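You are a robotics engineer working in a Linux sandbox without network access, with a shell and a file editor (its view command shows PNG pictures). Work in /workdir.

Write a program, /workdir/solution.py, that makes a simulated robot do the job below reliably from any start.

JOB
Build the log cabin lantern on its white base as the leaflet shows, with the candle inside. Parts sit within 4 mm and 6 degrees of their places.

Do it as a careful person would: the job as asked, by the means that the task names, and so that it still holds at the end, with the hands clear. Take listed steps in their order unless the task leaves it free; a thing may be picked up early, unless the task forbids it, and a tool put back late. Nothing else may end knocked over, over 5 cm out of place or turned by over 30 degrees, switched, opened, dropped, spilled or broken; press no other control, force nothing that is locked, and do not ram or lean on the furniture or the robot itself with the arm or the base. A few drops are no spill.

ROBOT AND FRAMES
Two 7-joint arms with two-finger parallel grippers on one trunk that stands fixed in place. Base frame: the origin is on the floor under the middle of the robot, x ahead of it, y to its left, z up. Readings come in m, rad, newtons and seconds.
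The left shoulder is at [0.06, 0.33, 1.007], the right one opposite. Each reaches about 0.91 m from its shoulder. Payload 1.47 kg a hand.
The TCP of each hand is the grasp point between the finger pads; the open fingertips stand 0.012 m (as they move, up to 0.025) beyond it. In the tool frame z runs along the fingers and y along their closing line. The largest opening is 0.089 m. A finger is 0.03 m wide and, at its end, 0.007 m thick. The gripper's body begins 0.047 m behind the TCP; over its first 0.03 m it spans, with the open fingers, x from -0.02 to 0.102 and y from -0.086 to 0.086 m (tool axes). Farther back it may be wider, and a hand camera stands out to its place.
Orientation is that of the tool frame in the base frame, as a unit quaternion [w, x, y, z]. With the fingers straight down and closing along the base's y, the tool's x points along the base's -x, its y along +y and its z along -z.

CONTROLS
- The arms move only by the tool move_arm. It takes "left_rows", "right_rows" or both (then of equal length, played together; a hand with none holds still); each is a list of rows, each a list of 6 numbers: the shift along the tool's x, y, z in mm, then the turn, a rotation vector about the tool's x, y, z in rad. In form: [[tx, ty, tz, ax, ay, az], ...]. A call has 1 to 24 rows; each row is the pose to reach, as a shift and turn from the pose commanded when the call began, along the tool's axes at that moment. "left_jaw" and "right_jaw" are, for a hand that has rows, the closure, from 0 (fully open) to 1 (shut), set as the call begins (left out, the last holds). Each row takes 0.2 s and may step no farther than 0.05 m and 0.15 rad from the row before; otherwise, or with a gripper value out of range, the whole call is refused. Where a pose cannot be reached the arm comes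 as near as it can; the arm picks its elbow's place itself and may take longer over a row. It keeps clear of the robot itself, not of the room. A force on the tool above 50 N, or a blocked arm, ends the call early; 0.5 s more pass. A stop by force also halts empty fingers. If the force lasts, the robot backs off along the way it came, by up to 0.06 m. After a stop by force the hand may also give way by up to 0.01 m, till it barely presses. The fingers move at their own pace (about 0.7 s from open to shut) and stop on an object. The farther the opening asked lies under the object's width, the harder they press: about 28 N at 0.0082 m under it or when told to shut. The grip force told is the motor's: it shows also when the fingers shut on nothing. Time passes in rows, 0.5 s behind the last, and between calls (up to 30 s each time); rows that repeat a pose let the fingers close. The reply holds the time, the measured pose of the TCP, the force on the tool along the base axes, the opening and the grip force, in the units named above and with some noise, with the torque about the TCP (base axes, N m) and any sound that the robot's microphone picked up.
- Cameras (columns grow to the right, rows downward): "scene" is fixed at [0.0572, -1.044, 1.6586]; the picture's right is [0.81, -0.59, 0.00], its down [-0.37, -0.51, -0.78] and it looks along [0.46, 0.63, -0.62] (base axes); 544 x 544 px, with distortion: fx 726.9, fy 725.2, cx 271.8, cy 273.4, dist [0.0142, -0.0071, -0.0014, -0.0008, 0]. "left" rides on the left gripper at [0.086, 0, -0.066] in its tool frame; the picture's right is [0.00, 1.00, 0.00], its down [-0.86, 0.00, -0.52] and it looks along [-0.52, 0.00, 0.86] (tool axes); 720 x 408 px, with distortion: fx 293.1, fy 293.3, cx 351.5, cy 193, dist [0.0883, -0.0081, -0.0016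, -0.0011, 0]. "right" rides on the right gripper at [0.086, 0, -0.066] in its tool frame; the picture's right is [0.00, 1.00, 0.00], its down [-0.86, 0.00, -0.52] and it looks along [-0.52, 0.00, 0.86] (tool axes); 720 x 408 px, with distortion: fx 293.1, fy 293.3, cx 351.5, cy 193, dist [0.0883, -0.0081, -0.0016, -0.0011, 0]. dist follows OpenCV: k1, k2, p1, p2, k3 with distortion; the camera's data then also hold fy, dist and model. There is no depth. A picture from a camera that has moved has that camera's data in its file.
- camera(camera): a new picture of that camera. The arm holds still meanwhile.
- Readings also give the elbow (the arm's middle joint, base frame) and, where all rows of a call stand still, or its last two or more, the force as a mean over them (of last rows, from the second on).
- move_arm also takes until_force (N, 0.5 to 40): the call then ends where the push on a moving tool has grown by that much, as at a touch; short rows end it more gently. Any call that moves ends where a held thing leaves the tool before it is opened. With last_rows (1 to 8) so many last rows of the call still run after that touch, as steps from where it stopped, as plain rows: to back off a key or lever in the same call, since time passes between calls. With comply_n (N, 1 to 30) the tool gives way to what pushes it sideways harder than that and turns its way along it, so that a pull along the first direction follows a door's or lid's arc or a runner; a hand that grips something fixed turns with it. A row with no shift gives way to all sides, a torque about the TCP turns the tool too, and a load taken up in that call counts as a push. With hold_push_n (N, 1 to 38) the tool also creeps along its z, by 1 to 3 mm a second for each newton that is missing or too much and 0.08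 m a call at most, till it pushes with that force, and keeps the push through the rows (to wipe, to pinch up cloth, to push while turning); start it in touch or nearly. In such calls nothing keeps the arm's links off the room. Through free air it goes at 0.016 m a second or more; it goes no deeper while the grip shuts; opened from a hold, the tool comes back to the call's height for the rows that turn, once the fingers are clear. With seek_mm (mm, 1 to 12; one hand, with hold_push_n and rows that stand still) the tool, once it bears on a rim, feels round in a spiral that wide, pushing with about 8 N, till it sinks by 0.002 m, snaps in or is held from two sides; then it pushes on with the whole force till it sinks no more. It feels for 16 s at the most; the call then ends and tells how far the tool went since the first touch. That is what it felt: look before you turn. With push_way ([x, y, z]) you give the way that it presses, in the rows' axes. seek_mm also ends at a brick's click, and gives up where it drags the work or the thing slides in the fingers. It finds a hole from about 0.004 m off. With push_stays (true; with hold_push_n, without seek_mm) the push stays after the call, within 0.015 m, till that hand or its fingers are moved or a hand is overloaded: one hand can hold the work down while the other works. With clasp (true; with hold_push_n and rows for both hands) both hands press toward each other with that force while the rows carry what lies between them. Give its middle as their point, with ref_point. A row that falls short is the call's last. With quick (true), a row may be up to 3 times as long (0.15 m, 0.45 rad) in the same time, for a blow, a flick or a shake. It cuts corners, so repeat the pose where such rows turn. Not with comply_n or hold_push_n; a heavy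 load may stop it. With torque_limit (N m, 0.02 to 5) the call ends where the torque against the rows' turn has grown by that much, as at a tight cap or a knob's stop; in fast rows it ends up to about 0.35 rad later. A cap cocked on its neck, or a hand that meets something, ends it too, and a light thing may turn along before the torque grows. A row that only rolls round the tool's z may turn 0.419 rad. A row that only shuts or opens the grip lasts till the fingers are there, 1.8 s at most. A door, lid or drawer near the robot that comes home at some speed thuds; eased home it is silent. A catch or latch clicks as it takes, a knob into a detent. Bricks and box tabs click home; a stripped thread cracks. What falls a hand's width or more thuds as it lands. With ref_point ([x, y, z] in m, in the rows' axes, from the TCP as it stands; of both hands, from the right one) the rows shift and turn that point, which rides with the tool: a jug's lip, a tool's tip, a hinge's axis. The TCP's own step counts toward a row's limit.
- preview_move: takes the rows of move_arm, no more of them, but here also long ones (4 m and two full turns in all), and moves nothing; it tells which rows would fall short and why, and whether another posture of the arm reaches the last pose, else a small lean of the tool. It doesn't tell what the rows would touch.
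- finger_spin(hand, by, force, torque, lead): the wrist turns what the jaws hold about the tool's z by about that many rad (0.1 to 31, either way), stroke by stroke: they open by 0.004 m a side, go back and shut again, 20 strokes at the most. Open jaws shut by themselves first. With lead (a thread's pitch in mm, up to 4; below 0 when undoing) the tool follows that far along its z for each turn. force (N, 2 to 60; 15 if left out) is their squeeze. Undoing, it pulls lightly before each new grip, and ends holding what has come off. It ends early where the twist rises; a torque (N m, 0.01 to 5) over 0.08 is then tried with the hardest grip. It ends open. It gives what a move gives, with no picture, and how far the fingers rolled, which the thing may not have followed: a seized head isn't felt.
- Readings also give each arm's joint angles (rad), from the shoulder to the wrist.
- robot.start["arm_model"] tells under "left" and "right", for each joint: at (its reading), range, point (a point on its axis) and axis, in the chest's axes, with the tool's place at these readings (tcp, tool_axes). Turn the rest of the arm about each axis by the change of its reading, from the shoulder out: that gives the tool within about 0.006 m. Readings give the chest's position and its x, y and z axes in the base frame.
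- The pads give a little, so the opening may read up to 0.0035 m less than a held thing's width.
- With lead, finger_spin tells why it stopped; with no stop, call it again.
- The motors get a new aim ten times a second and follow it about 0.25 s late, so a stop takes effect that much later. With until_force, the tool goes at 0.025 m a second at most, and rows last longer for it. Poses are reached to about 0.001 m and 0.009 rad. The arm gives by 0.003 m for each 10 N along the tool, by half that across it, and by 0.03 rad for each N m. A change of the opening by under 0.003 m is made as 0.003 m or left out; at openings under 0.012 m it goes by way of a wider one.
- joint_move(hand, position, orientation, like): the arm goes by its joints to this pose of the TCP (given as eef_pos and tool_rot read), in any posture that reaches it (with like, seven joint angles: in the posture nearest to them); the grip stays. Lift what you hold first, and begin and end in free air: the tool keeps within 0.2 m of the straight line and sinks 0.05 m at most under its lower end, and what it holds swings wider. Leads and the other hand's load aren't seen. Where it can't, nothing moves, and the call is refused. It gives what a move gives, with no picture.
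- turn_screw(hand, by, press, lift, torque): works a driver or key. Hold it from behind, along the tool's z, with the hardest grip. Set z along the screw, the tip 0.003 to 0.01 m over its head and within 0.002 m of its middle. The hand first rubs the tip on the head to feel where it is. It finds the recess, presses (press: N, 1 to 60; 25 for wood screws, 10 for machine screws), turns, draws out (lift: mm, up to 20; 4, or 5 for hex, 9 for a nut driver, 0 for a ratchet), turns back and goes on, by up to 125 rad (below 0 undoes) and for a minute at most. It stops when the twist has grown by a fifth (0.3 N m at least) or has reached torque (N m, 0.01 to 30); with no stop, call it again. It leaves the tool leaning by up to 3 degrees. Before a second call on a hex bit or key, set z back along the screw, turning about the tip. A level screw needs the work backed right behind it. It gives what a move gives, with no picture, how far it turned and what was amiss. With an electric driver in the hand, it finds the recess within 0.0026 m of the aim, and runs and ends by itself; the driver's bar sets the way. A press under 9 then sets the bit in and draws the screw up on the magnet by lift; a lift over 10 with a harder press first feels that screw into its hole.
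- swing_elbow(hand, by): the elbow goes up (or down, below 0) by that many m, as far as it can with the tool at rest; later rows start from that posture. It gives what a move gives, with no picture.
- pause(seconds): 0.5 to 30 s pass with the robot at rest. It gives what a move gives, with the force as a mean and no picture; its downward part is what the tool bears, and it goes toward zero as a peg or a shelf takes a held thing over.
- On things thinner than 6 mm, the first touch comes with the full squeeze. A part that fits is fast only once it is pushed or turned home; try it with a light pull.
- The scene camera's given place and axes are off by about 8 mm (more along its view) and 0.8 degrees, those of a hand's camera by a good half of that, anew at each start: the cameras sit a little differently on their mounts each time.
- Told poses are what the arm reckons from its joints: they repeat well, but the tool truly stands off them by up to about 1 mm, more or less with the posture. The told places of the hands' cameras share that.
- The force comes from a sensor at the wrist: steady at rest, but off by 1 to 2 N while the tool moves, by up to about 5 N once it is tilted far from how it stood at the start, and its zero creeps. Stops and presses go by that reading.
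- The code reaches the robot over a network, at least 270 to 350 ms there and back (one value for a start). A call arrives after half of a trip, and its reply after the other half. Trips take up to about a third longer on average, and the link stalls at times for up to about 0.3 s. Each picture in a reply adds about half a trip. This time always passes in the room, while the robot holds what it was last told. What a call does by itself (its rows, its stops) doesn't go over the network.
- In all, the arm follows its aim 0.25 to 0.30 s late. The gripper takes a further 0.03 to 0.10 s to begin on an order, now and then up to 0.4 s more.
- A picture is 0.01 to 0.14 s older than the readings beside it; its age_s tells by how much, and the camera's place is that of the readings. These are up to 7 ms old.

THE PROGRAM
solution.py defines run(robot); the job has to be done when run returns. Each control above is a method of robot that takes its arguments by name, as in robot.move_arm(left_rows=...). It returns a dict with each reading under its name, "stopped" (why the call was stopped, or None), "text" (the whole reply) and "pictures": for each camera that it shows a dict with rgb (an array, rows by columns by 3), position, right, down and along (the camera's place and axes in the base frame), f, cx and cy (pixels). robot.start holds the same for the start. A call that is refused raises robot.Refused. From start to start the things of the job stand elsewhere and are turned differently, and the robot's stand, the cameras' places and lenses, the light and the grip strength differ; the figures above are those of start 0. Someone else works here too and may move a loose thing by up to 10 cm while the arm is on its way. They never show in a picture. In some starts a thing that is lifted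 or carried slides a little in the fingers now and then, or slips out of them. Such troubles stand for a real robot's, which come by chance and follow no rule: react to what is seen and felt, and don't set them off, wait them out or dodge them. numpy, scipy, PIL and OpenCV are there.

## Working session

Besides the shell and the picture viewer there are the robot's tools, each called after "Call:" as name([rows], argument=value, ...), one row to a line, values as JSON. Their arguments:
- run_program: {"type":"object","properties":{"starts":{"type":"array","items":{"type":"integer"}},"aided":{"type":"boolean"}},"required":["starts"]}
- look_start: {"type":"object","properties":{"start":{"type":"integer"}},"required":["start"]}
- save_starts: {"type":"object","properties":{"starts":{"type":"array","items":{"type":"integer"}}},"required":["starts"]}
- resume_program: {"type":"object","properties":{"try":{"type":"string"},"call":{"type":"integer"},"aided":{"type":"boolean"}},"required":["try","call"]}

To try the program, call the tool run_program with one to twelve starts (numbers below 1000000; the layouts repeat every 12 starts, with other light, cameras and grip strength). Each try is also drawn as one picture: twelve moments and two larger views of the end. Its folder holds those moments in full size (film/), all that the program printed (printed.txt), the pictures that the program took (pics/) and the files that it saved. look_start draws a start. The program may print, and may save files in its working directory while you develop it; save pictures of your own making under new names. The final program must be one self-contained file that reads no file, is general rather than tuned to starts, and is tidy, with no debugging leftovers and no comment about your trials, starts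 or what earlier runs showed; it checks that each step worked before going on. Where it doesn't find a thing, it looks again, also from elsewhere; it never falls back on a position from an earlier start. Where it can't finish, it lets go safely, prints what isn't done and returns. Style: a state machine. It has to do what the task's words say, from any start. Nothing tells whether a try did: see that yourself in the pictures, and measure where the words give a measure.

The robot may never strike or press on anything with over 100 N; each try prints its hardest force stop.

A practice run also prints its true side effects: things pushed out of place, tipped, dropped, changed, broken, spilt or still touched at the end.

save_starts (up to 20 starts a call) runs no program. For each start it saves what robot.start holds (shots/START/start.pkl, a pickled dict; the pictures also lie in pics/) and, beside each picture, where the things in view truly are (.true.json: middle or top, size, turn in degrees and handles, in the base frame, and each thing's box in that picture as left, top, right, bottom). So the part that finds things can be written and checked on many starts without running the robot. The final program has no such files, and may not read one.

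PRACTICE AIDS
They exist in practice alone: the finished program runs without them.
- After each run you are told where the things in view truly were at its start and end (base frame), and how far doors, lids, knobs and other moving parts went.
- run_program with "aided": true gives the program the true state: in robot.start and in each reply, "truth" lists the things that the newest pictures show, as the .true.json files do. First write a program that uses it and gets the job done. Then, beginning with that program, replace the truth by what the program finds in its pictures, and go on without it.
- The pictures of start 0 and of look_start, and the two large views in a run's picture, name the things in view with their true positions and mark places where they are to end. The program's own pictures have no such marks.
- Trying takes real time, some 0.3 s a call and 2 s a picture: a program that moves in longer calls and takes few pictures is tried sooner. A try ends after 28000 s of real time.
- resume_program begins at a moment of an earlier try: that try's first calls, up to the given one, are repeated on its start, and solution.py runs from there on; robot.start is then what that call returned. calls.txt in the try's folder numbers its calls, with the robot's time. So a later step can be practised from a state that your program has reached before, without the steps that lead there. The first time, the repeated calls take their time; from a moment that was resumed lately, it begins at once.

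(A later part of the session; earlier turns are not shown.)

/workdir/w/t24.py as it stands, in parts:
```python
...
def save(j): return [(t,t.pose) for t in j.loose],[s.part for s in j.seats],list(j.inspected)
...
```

Call:
run_program(starts=[200,201,202,203,204,205,206,207,208,209,210,211])

```text
start 200: the program ran to its end; ended at 1043 s after 488 calls; force stops 0; side effects: none; picture: runs/043_start200/film.png
truly, at the start (base frame, m): cabin base middle [0.721, -0.05, 0.755], turned -92.0 degrees; battery candle middle [0.562, 0.072, 0.758], turned -109.0 degrees; long dark log middle [0.654, 0.257, 0.751], turned -87.0 degrees; long dark log middle [0.863, 0.173, 0.751], turned -87.0 degrees; short log middle [0.594, -0.235, 0.751], turned 1.0 degrees; short log middle [0.61, -0.301, 0.751], turned -7.0 degrees; long pale log middle [0.528, 0.223, 0.751], turned -87.0 degrees; long pale log middle [0.704, 0.243, 0.751], turned -87.0 degrees; short log middle [0.582, -0.358, 0.751], turned -4.0 degrees; short log middle [0.601, -0.411, 0.751], turned -4.0 degrees; long pale log middle [0.604, 0.222, 0.751], turned -94.0 degrees; long pale log middle [0.761, 0.224, 0.751], turned -95.0 degrees; gable middle [0.632, 0.396, 0.773], turned -6.0 degrees; gable middle [0.764, -0.498, 0.773], turned -18.0 degrees; ridge beam middle [0.879, -0.287, 0.76], turned -66.0 degrees; roof board middle [0.549, -0.074, 0.751], turned -96.0 degrees
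truly, at the end (base frame, m): cabin base middle [0.722, -0.05, 0.755], turned -92.0 degrees; battery candle middle [0.723, -0.025, 0.774], turned -112.0 degrees; long dark log middle [0.773, -0.027, 0.767], turned -92.0 degrees; long dark log middle [0.673, -0.023, 0.767], turned -93.0 degrees; short log middle [0.72, -0.095, 0.778], turned -2.0 degrees; short log middle [0.726, 0.045, 0.778], turned -2.0 degrees; long pale log middle [0.773, -0.028, 0.81], turned -93.0 degrees; long pale log middle [0.673, -0.023, 0.789], turned -93.0 degrees; short log middle [0.726, 0.045, 0.8], turned -3.0 degrees; long pale log middle [0.773, -0.027, 0.789], turned -93.0 degrees; long pale log middle [0.673, -0.023, 0.81], turned -93.0 degrees; gable middle [0.727, 0.045, 0.844], turned -3.0 degrees; gable middle [0.719, -0.095, 0.844], turned -3.0 degrees; ridge beam middle [0.723, -0.026, 0.881], turned -93.0 degrees; roof board middle [0.771, -0.028, 0.857], turned -93.0 degrees; roof board middle [0.675, -0.022, 0.857], turned -93.0 degrees
The lantern is built.

start 201: the program ran to its end; ended at 1170 s after 534 calls; force stops 0; side effects: none; picture: runs/043_start201/film.png
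truly, at the start (base frame, m): cabin base middle [0.716, -0.047, 0.755], turned -91.0 degrees; battery candle middle [0.528, 0.092, 0.758], turned -77.0 degrees; long dark log middle [0.645, 0.228, 0.751], turned -93.0 degrees; long dark log middle [0.897, 0.22, 0.751], turned -85.0 degrees; short log middle [0.617, -0.24, 0.751], turned 4.0 degrees; short log middle [0.59, -0.301, 0.751], turned -2.0 degrees; long pale log middle [0.519, 0.258, 0.751], turned -96.0 degrees; long pale log middle [0.697, 0.235, 0.751], turned -90.0 degrees; short log middle [0.59, -0.353, 0.751], turned -4.0 degrees; short log middle [0.611, -0.407, 0.751], turned 2.0 degrees; long pale log middle [0.586, 0.256, 0.751], turned -85.0 degrees; long pale log middle [0.792, 0.222, 0.751], turned -72.0 degrees; gable middle [0.596, 0.418, 0.773], turned 22.0 degrees; gable middle [0.788, -0.5, 0.773], turned -26.0 degrees; ridge beam middle [0.86, -0.292, 0.76], turned -90.0 degrees; roof board middle [0.57, -0.054, 0.751], turned -89.0 degrees
truly, at the end (base frame, m): cabin base middle [0.716, -0.047, 0.755], turned -91.0 degrees; battery candle middle [0.716, -0.021, 0.774], turned -78.0 degrees; long dark log middle [0.767, -0.022, 0.767], turned -91.0 degrees; long dark log middle [0.667, -0.021, 0.767], turned -91.0 degrees; short log middle [0.718, 0.049, 0.778], turned -1.0 degrees; short log middle [0.716, -0.091, 0.778], turned -1.0 degrees; long pale log middle [0.768, -0.023, 0.81], turned -91.0 degrees; long pale log middle [0.667, -0.02, 0.789], turned -91.0 degrees; short log middle [0.718, 0.049, 0.8], turned -1.0 degrees; long pale log middle [0.767, -0.021, 0.789], turned -91.0 degrees; long pale log middle [0.668, -0.021, 0.81], turned -91.0 degrees; gable middle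 [0.719, 0.049, 0.844], turned -1.0 degrees; gable middle [0.717, -0.092, 0.844], turned -1.0 degrees; ridge beam middle [0.718, -0.021, 0.881], turned -91.0 degrees; roof board middle [0.67, -0.021, 0.857], turned -91.0 degrees; roof board middle [0.766, -0.022, 0.857], turned -91.0 degrees
The lantern is built.

start 202: the program ran to its end; ended at 1022 s after 478 calls; force stops 0; side effects: none; picture: runs/043_start202/film.png
truly, at the start (base frame, m): cabin base middle [0.707, -0.03, 0.755], turned -90.0 degrees; battery candle middle [0.521, 0.09, 0.758], turned -88.0 degrees; long dark log middle [0.657, 0.231, 0.751], turned -89.0 degrees; long dark log middle [0.803, 0.232, 0.751], turned -84.0 degrees; short log middle [0.606, -0.229, 0.751], turned -8.0 degrees; short log middle [0.59, -0.286, 0.751], turned -5.0 degrees; long pale log middle [0.538, 0.226, 0.751], turned -96.0 degrees; long pale log middle [0.697, 0.235, 0.751], turned -90.0 degrees; short log middle [0.602, -0.364, 0.751], turned -2.0 degrees; short log middle [0.603, -0.412, 0.751], turned -2.0 degrees; long pale log middle [0.59, 0.238, 0.751], turned -89.0 degrees; long pale log middle [0.751, 0.235, 0.751], turned -90.0 degrees; gable middle [0.598, 0.402, 0.773], turned -23.0 degrees; gable middle [0.749, -0.511, 0.773], turned 11.0 degrees; ridge beam middle [0.877, -0.289, 0.76], turned -67.0 degrees; roof board middle [0.557, -0.082, 0.751], turned -91.0 degrees
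truly, at the end (base frame, m): cabin base middle [0.707, -0.03, 0.755], turned -90.0 degrees; long dark log middle [0.757, -0.004, 0.767], turned -90.0 degrees; long dark log middle [0.657, -0.005, 0.767], turned -90.0 degrees; short log middle [0.707, 0.066, 0.778], turned 0.0 degrees; long pale log middle [0.657, -0.005, 0.81], turned -90.0 degrees; long pale log middle [0.758, -0.005, 0.789], turned -90.0 degrees; short log middle [0.707, 0.066, 0.8], turned 0.0 degrees; long pale log middle [0.757, -0.004, 0.81], turned -90.0 degrees; long pale log middle [0.657, -0.004, 0.789], turned -90.0 degrees; gable middle [0.706, 0.066, 0.844], turned 0.0 degrees; gable middle [0.708, -0.074, 0.844], turned 1.0 degrees; ridge beam middle [0.707, -0.004, 0.881], turned -89.0 degrees; roof board middle [0.659, -0.003, 0.857], turned -89.0 degrees; roof board middle [0.755, -0.004, 0.857], turned -89.0 degrees; chimney middle [0.707, -0.003, 0.905], turned -105.0 degrees; fir tree middle [0.754, -0.145, 0.797], turned -84.0 degrees
The lantern is built.

start 203: the program ran to its end; ended at 1021 s after 477 calls; force stops 0; side effects: none; picture: runs/043_start203/film.png
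truly, at the start (base frame, m): cabin base middle [0.712, -0.053, 0.755], turned -89.0 degrees; battery candle middle [0.563, 0.076, 0.758], turned -105.0 degrees; long dark log middle [0.648, 0.263, 0.751], turned -94.0 degrees; long dark log middle [0.828, 0.234, 0.751], turned -75.0 degrees; short log middle [0.6, -0.234, 0.751], turned 1.0 degrees; short log middle [0.586, -0.288, 0.751], turned 10.0 degrees; long pale log middle [0.531, 0.224, 0.751], turned -82.0 degrees; long pale log middle [0.707, 0.24, 0.751], turned -87.0 degrees; short log middle [0.604, -0.348, 0.751], turned 4.0 degrees; short log middle [0.58, -0.398, 0.751], turned 5.0 degrees; long pale log middle [0.6, 0.239, 0.751], turned -90.0 degrees; long pale log middle [0.751, 0.235, 0.751], turned -90.0 degrees; gable middle [0.63, 0.399, 0.773], turned -6.0 degrees; gable middle [0.749, -0.506, 0.773], turned -16.0 degrees; ridge beam middle [0.854, -0.337, 0.76], turned -88.0 degrees; roof board middle [0.544, -0.078, 0.751], turned -88.0 degrees
truly, at the end (base frame, m): cabin base middle [0.712, -0.053, 0.755], turned -89.0 degrees; battery candle middle [0.712, -0.028, 0.774], turned -104.0 degrees; long dark log middle [0.662, -0.029, 0.767], turned -89.0 degrees; long dark log middle [0.762, -0.028, 0.767], turned -89.0 degrees; short log middle [0.71, 0.042, 0.778], turned 1.0 degrees; long pale log middle [0.762, -0.027, 0.81], turned -89.0 degrees; long pale log middle [0.662, -0.03, 0.81], turned -89.0 degrees; short log middle [0.71, 0.041, 0.8], turned 1.0 degrees; long pale log middle [0.762, -0.028, 0.789], turned -89.0 degrees; long pale log middle [0.662, -0.029, 0.789], turned -89.0 degrees; gable middle [0.711, 0.042, 0.844], turned 2.0 degrees; gable middle [0.714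, -0.098, 0.844], turned 2.0 degrees; ridge beam middle [0.712, -0.028, 0.881], turned -89.0 degrees; roof board middle [0.761, -0.027, 0.857], turned -89.0 degrees; roof board middle [0.664, -0.029, 0.857], turned -89.0 degrees; chimney middle [0.712, -0.028, 0.905], turned -71.0 degrees
The lantern is built.

start 204: the program ran to its end; ended at 1232 s after 564 calls; force stops 0; side effects: none; picture: runs/043_start204/film.png
truly, at the start (base frame, m): cabin base middle [0.71, -0.048, 0.755], turned -88.0 degrees; battery candle middle [0.553, 0.07, 0.758], turned -73.0 degrees; long dark log middle [0.65, 0.216, 0.751], turned -95.0 degrees; long dark log middle [0.792, 0.249, 0.751], turned -91.0 degrees; short log middle [0.579, -0.231, 0.751], turned -1.0 degrees; short log middle [0.583, -0.29, 0.751], turned -2.0 degrees; long pale log middle [0.534, 0.221, 0.751], turned -83.0 degrees; long pale log middle [0.702, 0.228, 0.751], turned -89.0 degrees; short log middle [0.594, -0.353, 0.751], turned 10.0 degrees; short log middle [0.584, -0.41, 0.751], turned -1.0 degrees; long pale log middle [0.589, 0.235, 0.751], turned -90.0 degrees; long pale log middle [0.747, 0.216, 0.751], turned -89.0 degrees; gable middle [0.643, 0.364, 0.773], turned 3.0 degrees; gable middle [0.766, -0.523, 0.773], turned 20.0 degrees; ridge beam middle [0.918, -0.34, 0.76], turned -83.0 degrees; roof board middle [0.542, -0.084, 0.751], turned -88.0 degrees
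truly, at the end (base frame, m): cabin base middle [0.71, -0.048, 0.755], turned -88.0 degrees; battery candle middle [0.709, -0.022, 0.774], turned -71.0 degrees; long dark log middle [0.76, -0.021, 0.767], turned -88.0 degrees; long dark log middle [0.66, -0.025, 0.767], turned -88.0 degrees; short log middle [0.708, 0.047, 0.778], turned 2.0 degrees; short log middle [0.712, -0.093, 0.778], turned 2.0 degrees; long pale log middle [0.76, -0.021, 0.789], turned -88.0 degrees; long pale log middle [0.76, -0.021, 0.81], turned -88.0 degrees; short log middle [0.712, -0.092, 0.8], turned 2.0 degrees; long pale log middle [0.66, -0.024, 0.81], turned -88.0 degrees; long pale log middle [0.66, -0.024, 0.789], turned -88.0 degrees; gable middle [0.708, 0.048, 0.844], turned 2.0 degrees; gable middle [0.713, -0.093, 0.844], turned 2.0 degrees; ridge beam middle [0.71, -0.022, 0.881], turned -88.0 degrees; roof board middle [0.758, -0.021, 0.857], turned -88.0 degrees; roof board middle [0.662, -0.024, 0.857], turned -88.0 degrees
The lantern is built.

start 205: the program ran to its end; ended at 1176 s after 540 calls; force stops 0; side effects: none; picture: runs/043_start205/film.png
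truly, at the start (base frame, m): cabin base middle [0.712, -0.046, 0.755], turned -88.0 degrees; battery candle middle [0.528, 0.075, 0.758], turned -75.0 degrees; long dark log middle [0.637, 0.249, 0.751], turned -86.0 degrees; long dark log middle [0.81, 0.249, 0.751], turned -88.0 degrees; short log middle [0.592, -0.239, 0.751], turned -6.0 degrees; short log middle [0.579, -0.299, 0.751], turned 5.0 degrees; long pale log middle [0.539, 0.228, 0.751], turned -97.0 degrees; long pale log middle [0.697, 0.219, 0.751], turned -86.0 degrees; short log middle [0.589, -0.354, 0.751], turned 1.0 degrees; short log middle [0.595, -0.401, 0.751], turned -4.0 degrees; long pale log middle [0.589, 0.235, 0.751], turned -90.0 degrees; long pale log middle [0.75, 0.236, 0.751], turned -94.0 degrees; gable middle [0.642, 0.386, 0.773], turned 0.0 degrees; gable middle [0.803, -0.509, 0.773], turned -20.0 degrees; ridge beam middle [0.886, -0.344, 0.76], turned -106.0 degrees; roof board middle [0.548, -0.078, 0.751], turned -93.0 degrees
truly, at the end (base frame, m): cabin base middle [0.728, -0.05, 0.755], turned -87.0 degrees; battery candle middle [0.728, -0.025, 0.774], turned -72.0 degrees; long dark log middle [0.778, -0.023, 0.767], turned -87.0 degrees; long dark log middle [0.678, -0.027, 0.767], turned -87.0 degrees; short log middle [0.725, 0.045, 0.778], turned 3.0 degrees; short log middle [0.725, 0.045, 0.8], turned 3.0 degrees; long pale log middle [0.777, -0.023, 0.81], turned -87.0 degrees; long pale log middle [0.777, -0.023, 0.789], turned -88.0 degrees; long pale log middle [0.677, -0.027, 0.81], turned -87.0 degrees; long pale log middle [0.678, -0.028, 0.789], turned -88.0 degrees; gable middle [0.724, 0.046, 0.844], turned 3.0 degrees; gable middle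 [0.73, -0.095, 0.844], turned 3.0 degrees; ridge beam middle [0.727, -0.025, 0.881], turned -87.0 degrees; roof board middle [0.775, -0.022, 0.857], turned -87.0 degrees; roof board middle [0.679, -0.027, 0.857], turned -87.0 degrees; chimney middle [0.726, -0.025, 0.905], turned -115.0 degrees
The lantern is built.

start 206: the program ran to its end; ended at 1054 s after 501 calls; force stops 0; side effects: none; picture: runs/043_start206/film.png
truly, at the start (base frame, m): cabin base middle [0.726, -0.054, 0.755], turned -89.0 degrees; battery candle middle [0.583, 0.059, 0.758], turned -90.0 degrees; long dark log middle [0.639, 0.21, 0.751], turned -96.0 degrees; long dark log middle [0.807, 0.208, 0.751], turned -89.0 degrees; short log middle [0.582, -0.236, 0.751], turned 4.0 degrees; short log middle [0.579, -0.308, 0.751], turned -1.0 degrees; long pale log middle [0.522, 0.244, 0.751], turned -83.0 degrees; long pale log middle [0.709, 0.222, 0.751], turned -91.0 degrees; short log middle [0.6, -0.35, 0.751], turned 0.0 degrees; short log middle [0.593, -0.419, 0.751], turned 1.0 degrees; long pale log middle [0.586, 0.248, 0.751], turned -88.0 degrees; long pale log middle [0.755, 0.249, 0.751], turned -91.0 degrees; gable middle [0.629, 0.396, 0.773], turned -17.0 degrees; gable middle [0.746, -0.498, 0.773], turned -1.0 degrees; ridge beam middle [0.845, -0.361, 0.76], turned -112.0 degrees; roof board middle [0.553, -0.086, 0.751], turned -90.0 degrees
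truly, at the end (base frame, m): cabin base middle [0.726, -0.054, 0.755], turned -89.0 degrees; battery candle middle [0.724, -0.029, 0.774], turned -89.0 degrees; long dark log middle [0.775, -0.028, 0.767], turned -89.0 degrees; long dark log middle [0.675, -0.03, 0.767], turned -89.0 degrees; short log middle [0.724, 0.041, 0.778], turned 1.0 degrees; short log middle [0.724, 0.041, 0.8], turned 1.0 degrees; long pale log middle [0.775, -0.029, 0.789], turned -89.0 degrees; long pale log middle [0.675, -0.03, 0.81], turned -89.0 degrees; long pale log middle [0.775, -0.029, 0.81], turned -89.0 degrees; long pale log middle [0.675, -0.03, 0.789], turned -89.0 degrees; gable middle [0.724, 0.041, 0.844], turned 1.0 degrees; gable middle [0.726, -0.1, 0.844], turned 1.0 degrees; ridge beam middle [0.725, -0.029, 0.881], turned -89.0 degrees; roof board middle [0.773, -0.028, 0.857], turned -89.0 degrees; roof board middle [0.677, -0.031, 0.857], turned -89.0 degrees; chimney middle [0.725, -0.029, 0.905], turned -109.0 degrees
The lantern is built.

start 207: the program ran to its end; ended at 1068 s after 481 calls; force stops 0; side effects: none; picture: runs/043_start207/film.png
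truly, at the start (base frame, m): cabin base middle [0.712, -0.029, 0.755], turned -92.0 degrees; battery candle middle [0.564, 0.051, 0.758], turned -84.0 degrees; long dark log middle [0.643, 0.235, 0.751], turned -90.0 degrees; long dark log middle [0.807, 0.247, 0.751], turned -95.0 degrees; short log middle [0.6, -0.24, 0.751], turned 0.0 degrees; short log middle [0.591, -0.295, 0.751], turned -11.0 degrees; long pale log middle [0.547, 0.216, 0.751], turned -92.0 degrees; long pale log middle [0.7, 0.232, 0.751], turned -83.0 degrees; short log middle [0.582, -0.359, 0.751], turned -5.0 degrees; short log middle [0.597, -0.413, 0.751], turned -4.0 degrees; long pale log middle [0.589, 0.235, 0.751], turned -90.0 degrees; long pale log middle [0.751, 0.235, 0.751], turned -90.0 degrees; gable middle [0.585, 0.39, 0.773], turned 16.0 degrees; gable middle [0.858, -0.496, 0.773], turned -16.0 degrees; ridge beam middle [0.881, -0.338, 0.76], turned -81.0 degrees; roof board middle [0.556, -0.101, 0.751], turned -92.0 degrees
truly, at the end (base frame, m): cabin base middle [0.712, -0.029, 0.755], turned -92.0 degrees; battery candle middle [0.713, -0.005, 0.774], turned -86.0 degrees; long dark log middle [0.763, -0.006, 0.767], turned -92.0 degrees; long dark log middle [0.663, -0.003, 0.767], turned -92.0 degrees; short log middle [0.716, 0.065, 0.778], turned -2.0 degrees; long pale log middle [0.764, -0.006, 0.789], turned -92.0 degrees; long pale log middle [0.665, -0.003, 0.81], turned -92.0 degrees; short log middle [0.717, 0.065, 0.8], turned -2.0 degrees; long pale log middle [0.765, -0.006, 0.81], turned -92.0 degrees; long pale log middle [0.664, -0.003, 0.789], turned -92.0 degrees; gable middle [0.717, 0.066, 0.844], turned -2.0 degrees; gable middle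 [0.713, -0.075, 0.844], turned -2.0 degrees; ridge beam middle [0.714, -0.004, 0.881], turned -92.0 degrees; roof board middle [0.667, -0.002, 0.857], turned -91.0 degrees; roof board middle [0.763, -0.006, 0.857], turned -91.0 degrees; chimney middle [0.714, -0.004, 0.905], turned -69.0 degrees
The lantern is built.

start 208: the program ran to its end; ended at 1006 s after 477 calls; force stops 0; side effects: none; picture: runs/043_start208/film.png
truly, at the start (base frame, m): cabin base middle [0.717, -0.036, 0.755], turned -91.0 degrees; battery candle middle [0.53, 0.078, 0.758], turned -102.0 degrees; long dark log middle [0.653, 0.235, 0.751], turned -87.0 degrees; long dark log middle [0.822, 0.265, 0.751], turned -82.0 degrees; short log middle [0.601, -0.228, 0.751], turned 9.0 degrees; short log middle [0.575, -0.28, 0.751], turned 1.0 degrees; long pale log middle [0.546, 0.215, 0.751], turned -92.0 degrees; long pale log middle [0.706, 0.234, 0.751], turned -90.0 degrees; short log middle [0.6, -0.338, 0.751], turned 12.0 degrees; short log middle [0.596, -0.405, 0.751], turned -3.0 degrees; long pale log middle [0.597, 0.237, 0.751], turned -95.0 degrees; long pale log middle [0.751, 0.235, 0.751], turned -90.0 degrees; gable middle [0.606, 0.37, 0.773], turned -4.0 degrees; gable middle [0.843, -0.51, 0.773], turned -11.0 degrees; ridge beam middle [0.916, -0.255, 0.76], turned -109.0 degrees; roof board middle [0.551, -0.084, 0.751], turned -90.0 degrees
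truly, at the end (base frame, m): cabin base middle [0.717, -0.036, 0.755], turned -91.0 degrees; long dark log middle [0.768, -0.013, 0.767], turned -91.0 degrees; short log middle [0.717, -0.081, 0.778], turned -1.0 degrees; long pale log middle [0.768, -0.012, 0.789], turned -91.0 degrees; long pale log middle [0.668, -0.01, 0.81], turned -92.0 degrees; short log middle [0.716, -0.081, 0.8], turned -1.0 degrees; long pale log middle [0.768, -0.011, 0.81], turned -92.0 degrees; long pale log middle [0.668, -0.01, 0.789], turned -91.0 degrees; gable middle [0.72, 0.06, 0.844], turned -1.0 degrees; gable middle [0.716, -0.08, 0.844], turned -1.0 degrees; ridge beam middle [0.718, -0.01, 0.881], turned -92.0 degrees; roof board middle [0.766, -0.012, 0.857], turned -92.0 degrees; roof board middle [0.67, -0.009, 0.857], turned -92.0 degrees; chimney middle [0.718, -0.01, 0.905], turned -72.0 degrees; fir tree middle [0.667, -0.149, 0.797], turned -93.0 degrees; fir tree middle [0.762, -0.152, 0.797], turned -93.0 degrees
The lantern is built.

start 209: the program ran to its end; ended at 1047 s after 479 calls; force stops 0; side effects: none; picture: runs/043_start209/film.png
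truly, at the start (base frame, m): cabin base middle [0.716, -0.031, 0.755], turned -87.0 degrees; battery candle middle [0.586, 0.087, 0.758], turned -88.0 degrees; long dark log middle [0.646, 0.253, 0.751], turned -85.0 degrees; long dark log middle [0.816, 0.274, 0.751], turned -92.0 degrees; short log middle [0.6, -0.24, 0.751], turned 0.0 degrees; short log middle [0.575, -0.302, 0.751], turned 2.0 degrees; long pale log middle [0.532, 0.245, 0.751], turned -101.0 degrees; long pale log middle [0.697, 0.235, 0.751], turned -90.0 degrees; short log middle [0.606, -0.36, 0.751], turned -4.0 degrees; short log middle [0.606, -0.407, 0.751], turned -3.0 degrees; long pale log middle [0.593, 0.24, 0.751], turned -87.0 degrees; long pale log middle [0.745, 0.239, 0.751], turned -90.0 degrees; gable middle [0.603, 0.399, 0.773], turned -14.0 degrees; gable middle [0.763, -0.511, 0.773], turned -18.0 degrees; ridge beam middle [0.918, -0.303, 0.76], turned -56.0 degrees; roof board middle [0.559, -0.103, 0.751], turned -84.0 degrees
truly, at the end (base frame, m): cabin base middle [0.716, -0.031, 0.755], turned -87.0 degrees; battery candle middle [0.715, -0.006, 0.774], turned -85.0 degrees; long dark log middle [0.765, -0.004, 0.767], turned -87.0 degrees; long dark log middle [0.665, -0.008, 0.767], turned -88.0 degrees; short log middle [0.713, 0.064, 0.778], turned 3.0 degrees; long pale log middle [0.765, -0.004, 0.81], turned -87.0 degrees; long pale log middle [0.766, -0.004, 0.789], turned -87.0 degrees; short log middle [0.719, -0.076, 0.778], turned 2.0 degrees; short log middle [0.719, -0.076, 0.8], turned 3.0 degrees; long pale log middle [0.665, -0.009, 0.81], turned -87.0 degrees; long pale log middle [0.666, -0.009, 0.789], turned -87.0 degrees; gable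 middle [0.712, 0.065, 0.844], turned 3.0 degrees; gable middle [0.718, -0.076, 0.844], turned 3.0 degrees; ridge beam middle [0.715, -0.005, 0.881], turned -87.0 degrees; roof board middle [0.667, -0.008, 0.857], turned -87.0 degrees; roof board middle [0.763, -0.003, 0.857], turned -87.0 degrees
The lantern is built.

start 210: the program ran to its end; ended at 1044 s after 483 calls; force stops 0; side effects: none; picture: runs/043_start210/film.png
truly, at the start (base frame, m): cabin base middle [0.738, -0.025, 0.755], turned -87.0 degrees; battery candle middle [0.581, 0.064, 0.758], turned -101.0 degrees; long dark log middle [0.64, 0.238, 0.751], turned -93.0 degrees; long dark log middle [0.815, 0.259, 0.751], turned -96.0 degrees; short log middle [0.6, -0.238, 0.751], turned 4.0 degrees; short log middle [0.609, -0.29, 0.751], turned 7.0 degrees; long pale log middle [0.513, 0.171, 0.751], turned -93.0 degrees; long pale log middle [0.707, 0.24, 0.751], turned -87.0 degrees; short log middle [0.612, -0.347, 0.751], turned -3.0 degrees; short log middle [0.61, -0.415, 0.751], turned 1.0 degrees; long pale log middle [0.584, 0.244, 0.751], turned -92.0 degrees; long pale log middle [0.754, 0.253, 0.751], turned -91.0 degrees; gable middle [0.631, 0.388, 0.773], turned -15.0 degrees; gable middle [0.737, -0.481, 0.773], turned 9.0 degrees; ridge beam middle [0.829, -0.323, 0.76], turned -93.0 degrees; roof board middle [0.555, -0.1, 0.751], turned -89.0 degrees
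truly, at the end (base frame, m): cabin base middle [0.738, -0.025, 0.755], turned -87.0 degrees; battery candle middle [0.737, 0.001, 0.774], turned -98.0 degrees; long dark log middle [0.788, 0.003, 0.767], turned -87.0 degrees; long dark log middle [0.687, -0.003, 0.767], turned -87.0 degrees; short log middle [0.734, 0.07, 0.778], turned 3.0 degrees; long pale log middle [0.687, -0.002, 0.81], turned -87.0 degrees; long pale log middle [0.688, -0.002, 0.789], turned -87.0 degrees; short log middle [0.735, 0.07, 0.8], turned 3.0 degrees; long pale log middle [0.788, 0.003, 0.789], turned -87.0 degrees; long pale log middle [0.787, 0.002, 0.81], turned -87.0 degrees; gable middle [0.734, 0.07, 0.844], turned 3.0 degrees; gable middle [0.74, -0.07, 0.844], turned 3.0 degrees; ridge beam middle [0.737, 0.0, 0.881], turned -87.0 degrees; roof board middle [0.785, 0.002, 0.857], turned -87.0 degrees; roof board middle [0.689, -0.002, 0.857], turned -87.0 degrees; chimney middle [0.737, 0.001, 0.905], turned -82.0 degrees
The lantern is built.

start 211: the program ran to its end; ended at 1242 s after 578 calls; force stops 0; side effects: none; picture: runs/043_start211/film.png
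truly, at the start (base frame, m): cabin base middle [0.721, -0.065, 0.755], turned -91.0 degrees; battery candle middle [0.575, 0.059, 0.758], turned -71.0 degrees; long dark log middle [0.654, 0.218, 0.751], turned -92.0 degrees; long dark log middle [0.819, 0.198, 0.751], turned -104.0 degrees; short log middle [0.572, -0.244, 0.751], turned -4.0 degrees; short log middle [0.6, -0.295, 0.751], turned 0.0 degrees; long pale log middle [0.545, 0.224, 0.751], turned -90.0 degrees; long pale log middle [0.698, 0.235, 0.751], turned -90.0 degrees; short log middle [0.594, -0.35, 0.751], turned 5.0 degrees; short log middle [0.596, -0.416, 0.751], turned 2.0 degrees; long pale log middle [0.593, 0.234, 0.751], turned -93.0 degrees; long pale log middle [0.75, 0.241, 0.751], turned -85.0 degrees; gable middle [0.601, 0.397, 0.773], turned -5.0 degrees; gable middle [0.759, -0.495, 0.773], turned -5.0 degrees; ridge beam middle [0.877, -0.295, 0.76], turned -69.0 degrees; roof board middle [0.553, -0.09, 0.751], turned -94.0 degrees
truly, at the end (base frame, m): cabin base middle [0.721, -0.065, 0.755], turned -91.0 degrees; battery candle middle [0.722, -0.04, 0.774], turned -72.0 degrees; long dark log middle [0.772, -0.041, 0.767], turned -91.0 degrees; long dark log middle [0.672, -0.039, 0.767], turned -91.0 degrees; short log middle [0.721, -0.11, 0.778], turned -1.0 degrees; long pale log middle [0.772, -0.04, 0.789], turned -91.0 degrees; long pale log middle [0.673, -0.039, 0.81], turned -91.0 degrees; short log middle [0.721, -0.11, 0.8], turned -1.0 degrees; long pale log middle [0.772, -0.04, 0.81], turned -91.0 degrees; long pale log middle [0.672, -0.04, 0.789], turned -91.0 degrees; gable middle [0.724, 0.03, 0.844], turned -1.0 degrees; gable middle [0.721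, -0.11, 0.844], turned -1.0 degrees; ridge beam middle [0.723, -0.039, 0.881], turned -91.0 degrees; roof board middle [0.771, -0.04, 0.857], turned -91.0 degrees; roof board middle [0.674, -0.038, 0.857], turned -91.0 degrees; chimney middle [0.723, -0.039, 0.905], turned -80.0 degrees
The lantern is built.
```

```bash
cd /workdir && ls runs/043_start205/pics | tail -4 && python3 - <<'E'
import glob
from PIL import Image, ImageDraw
ds=sorted(glob.glob('runs/043_*'))
for part,name in ((ds[:6],'a'),(ds[6:],'b')):
    W=Image.new('RGB',(4*400,3*340))
    for i,d in enumerate(part):
        fs=sorted(glob.glob(d+'/pics/*.png'))[-2:]
        for k,f in enumerate(fs):
            im=Image.open(f).crop((150,30,550,370)); ImageDraw.Draw(im).text((4,4),d[-3:]+' '+f.split('/')[-1],fill=(255,255,0))
            W.paste(im,((i%2*2+k)*400,i//2*340))
    W.save('w/end_%s.png'%name)
E
```

```text
586_right.json
586_right.png
592_right.json
592_right.png
```

View /workdir/w/end_a.png

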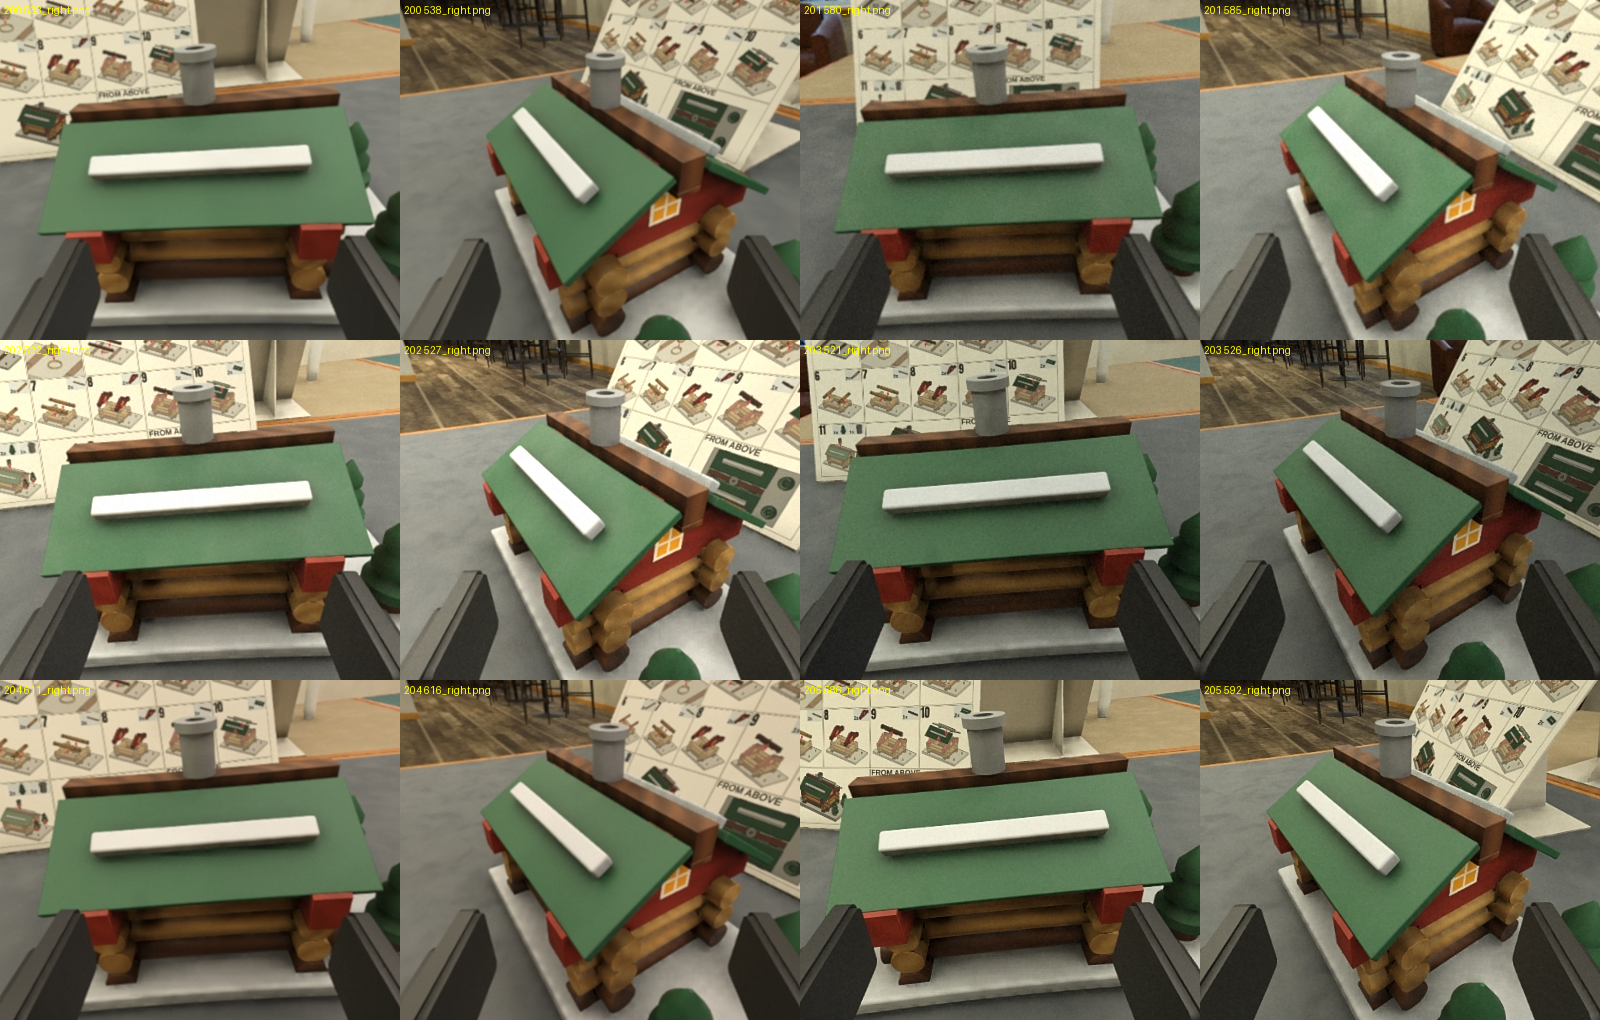

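View /workdir/w/end_b.png

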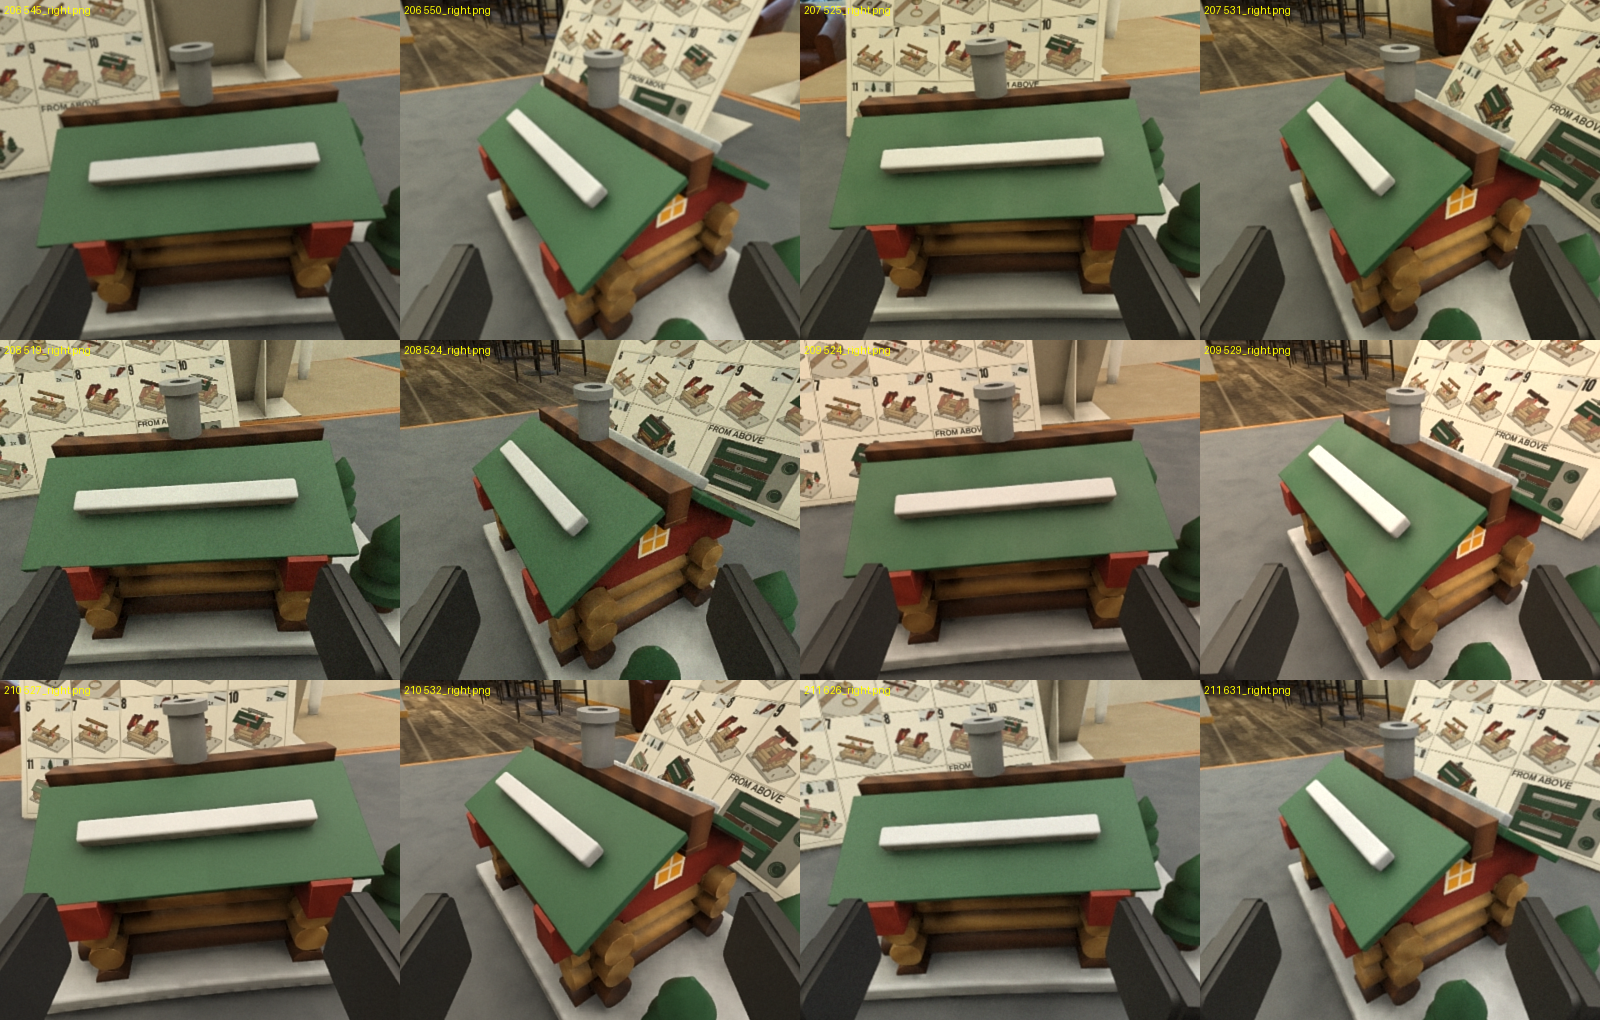

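```bash
cd /workdir && md5sum solution.py && wc -l solution.py && ls runs | tail -15 && ls runs/043_start205 && head -30 runs/043_start205/calls.txt && cat runs/043_start205/printed.txt
```

```text
d5efe1cc75cf7f91d3d1e739735aa533  solution.py
2443 solution.py
042_start139
042_start140
042_start141
043_start200
043_start201
043_start202
043_start203
043_start204
043_start205
043_start206
043_start207
043_start208
043_start209
043_start210
043_start211
calls.txt
film
film.png
pics
printed.txt
solution.py
1 2.4 s joint_move
2 4.6 s joint_move
3 7.9 s joint_move
4 11.2 s joint_move
5 11.5 s camera
6 16.0 s joint_move
7 16.3 s camera
8 20.6 s joint_move
9 21.0 s camera
10 23.0 s joint_move
11 23.4 s camera
12 26.5 s joint_move
13 28.9 s joint_move
14 29.3 s camera
15 32.6 s joint_move
16 35.5 s joint_move
17 37.2 s joint_move
18 37.5 s camera
19 39.7 s joint_move
20 41.7 s joint_move
21 44.6 s joint_move
22 45.0 s camera
23 46.9 s joint_move
24 47.3 s camera
25 79.0 s move_arm
26 81.8 s joint_move
27 83.0 s joint_move
28 83.3 s camera
29 86.7 s move_arm
30 88.0 s move_arm
The lantern is built.
```

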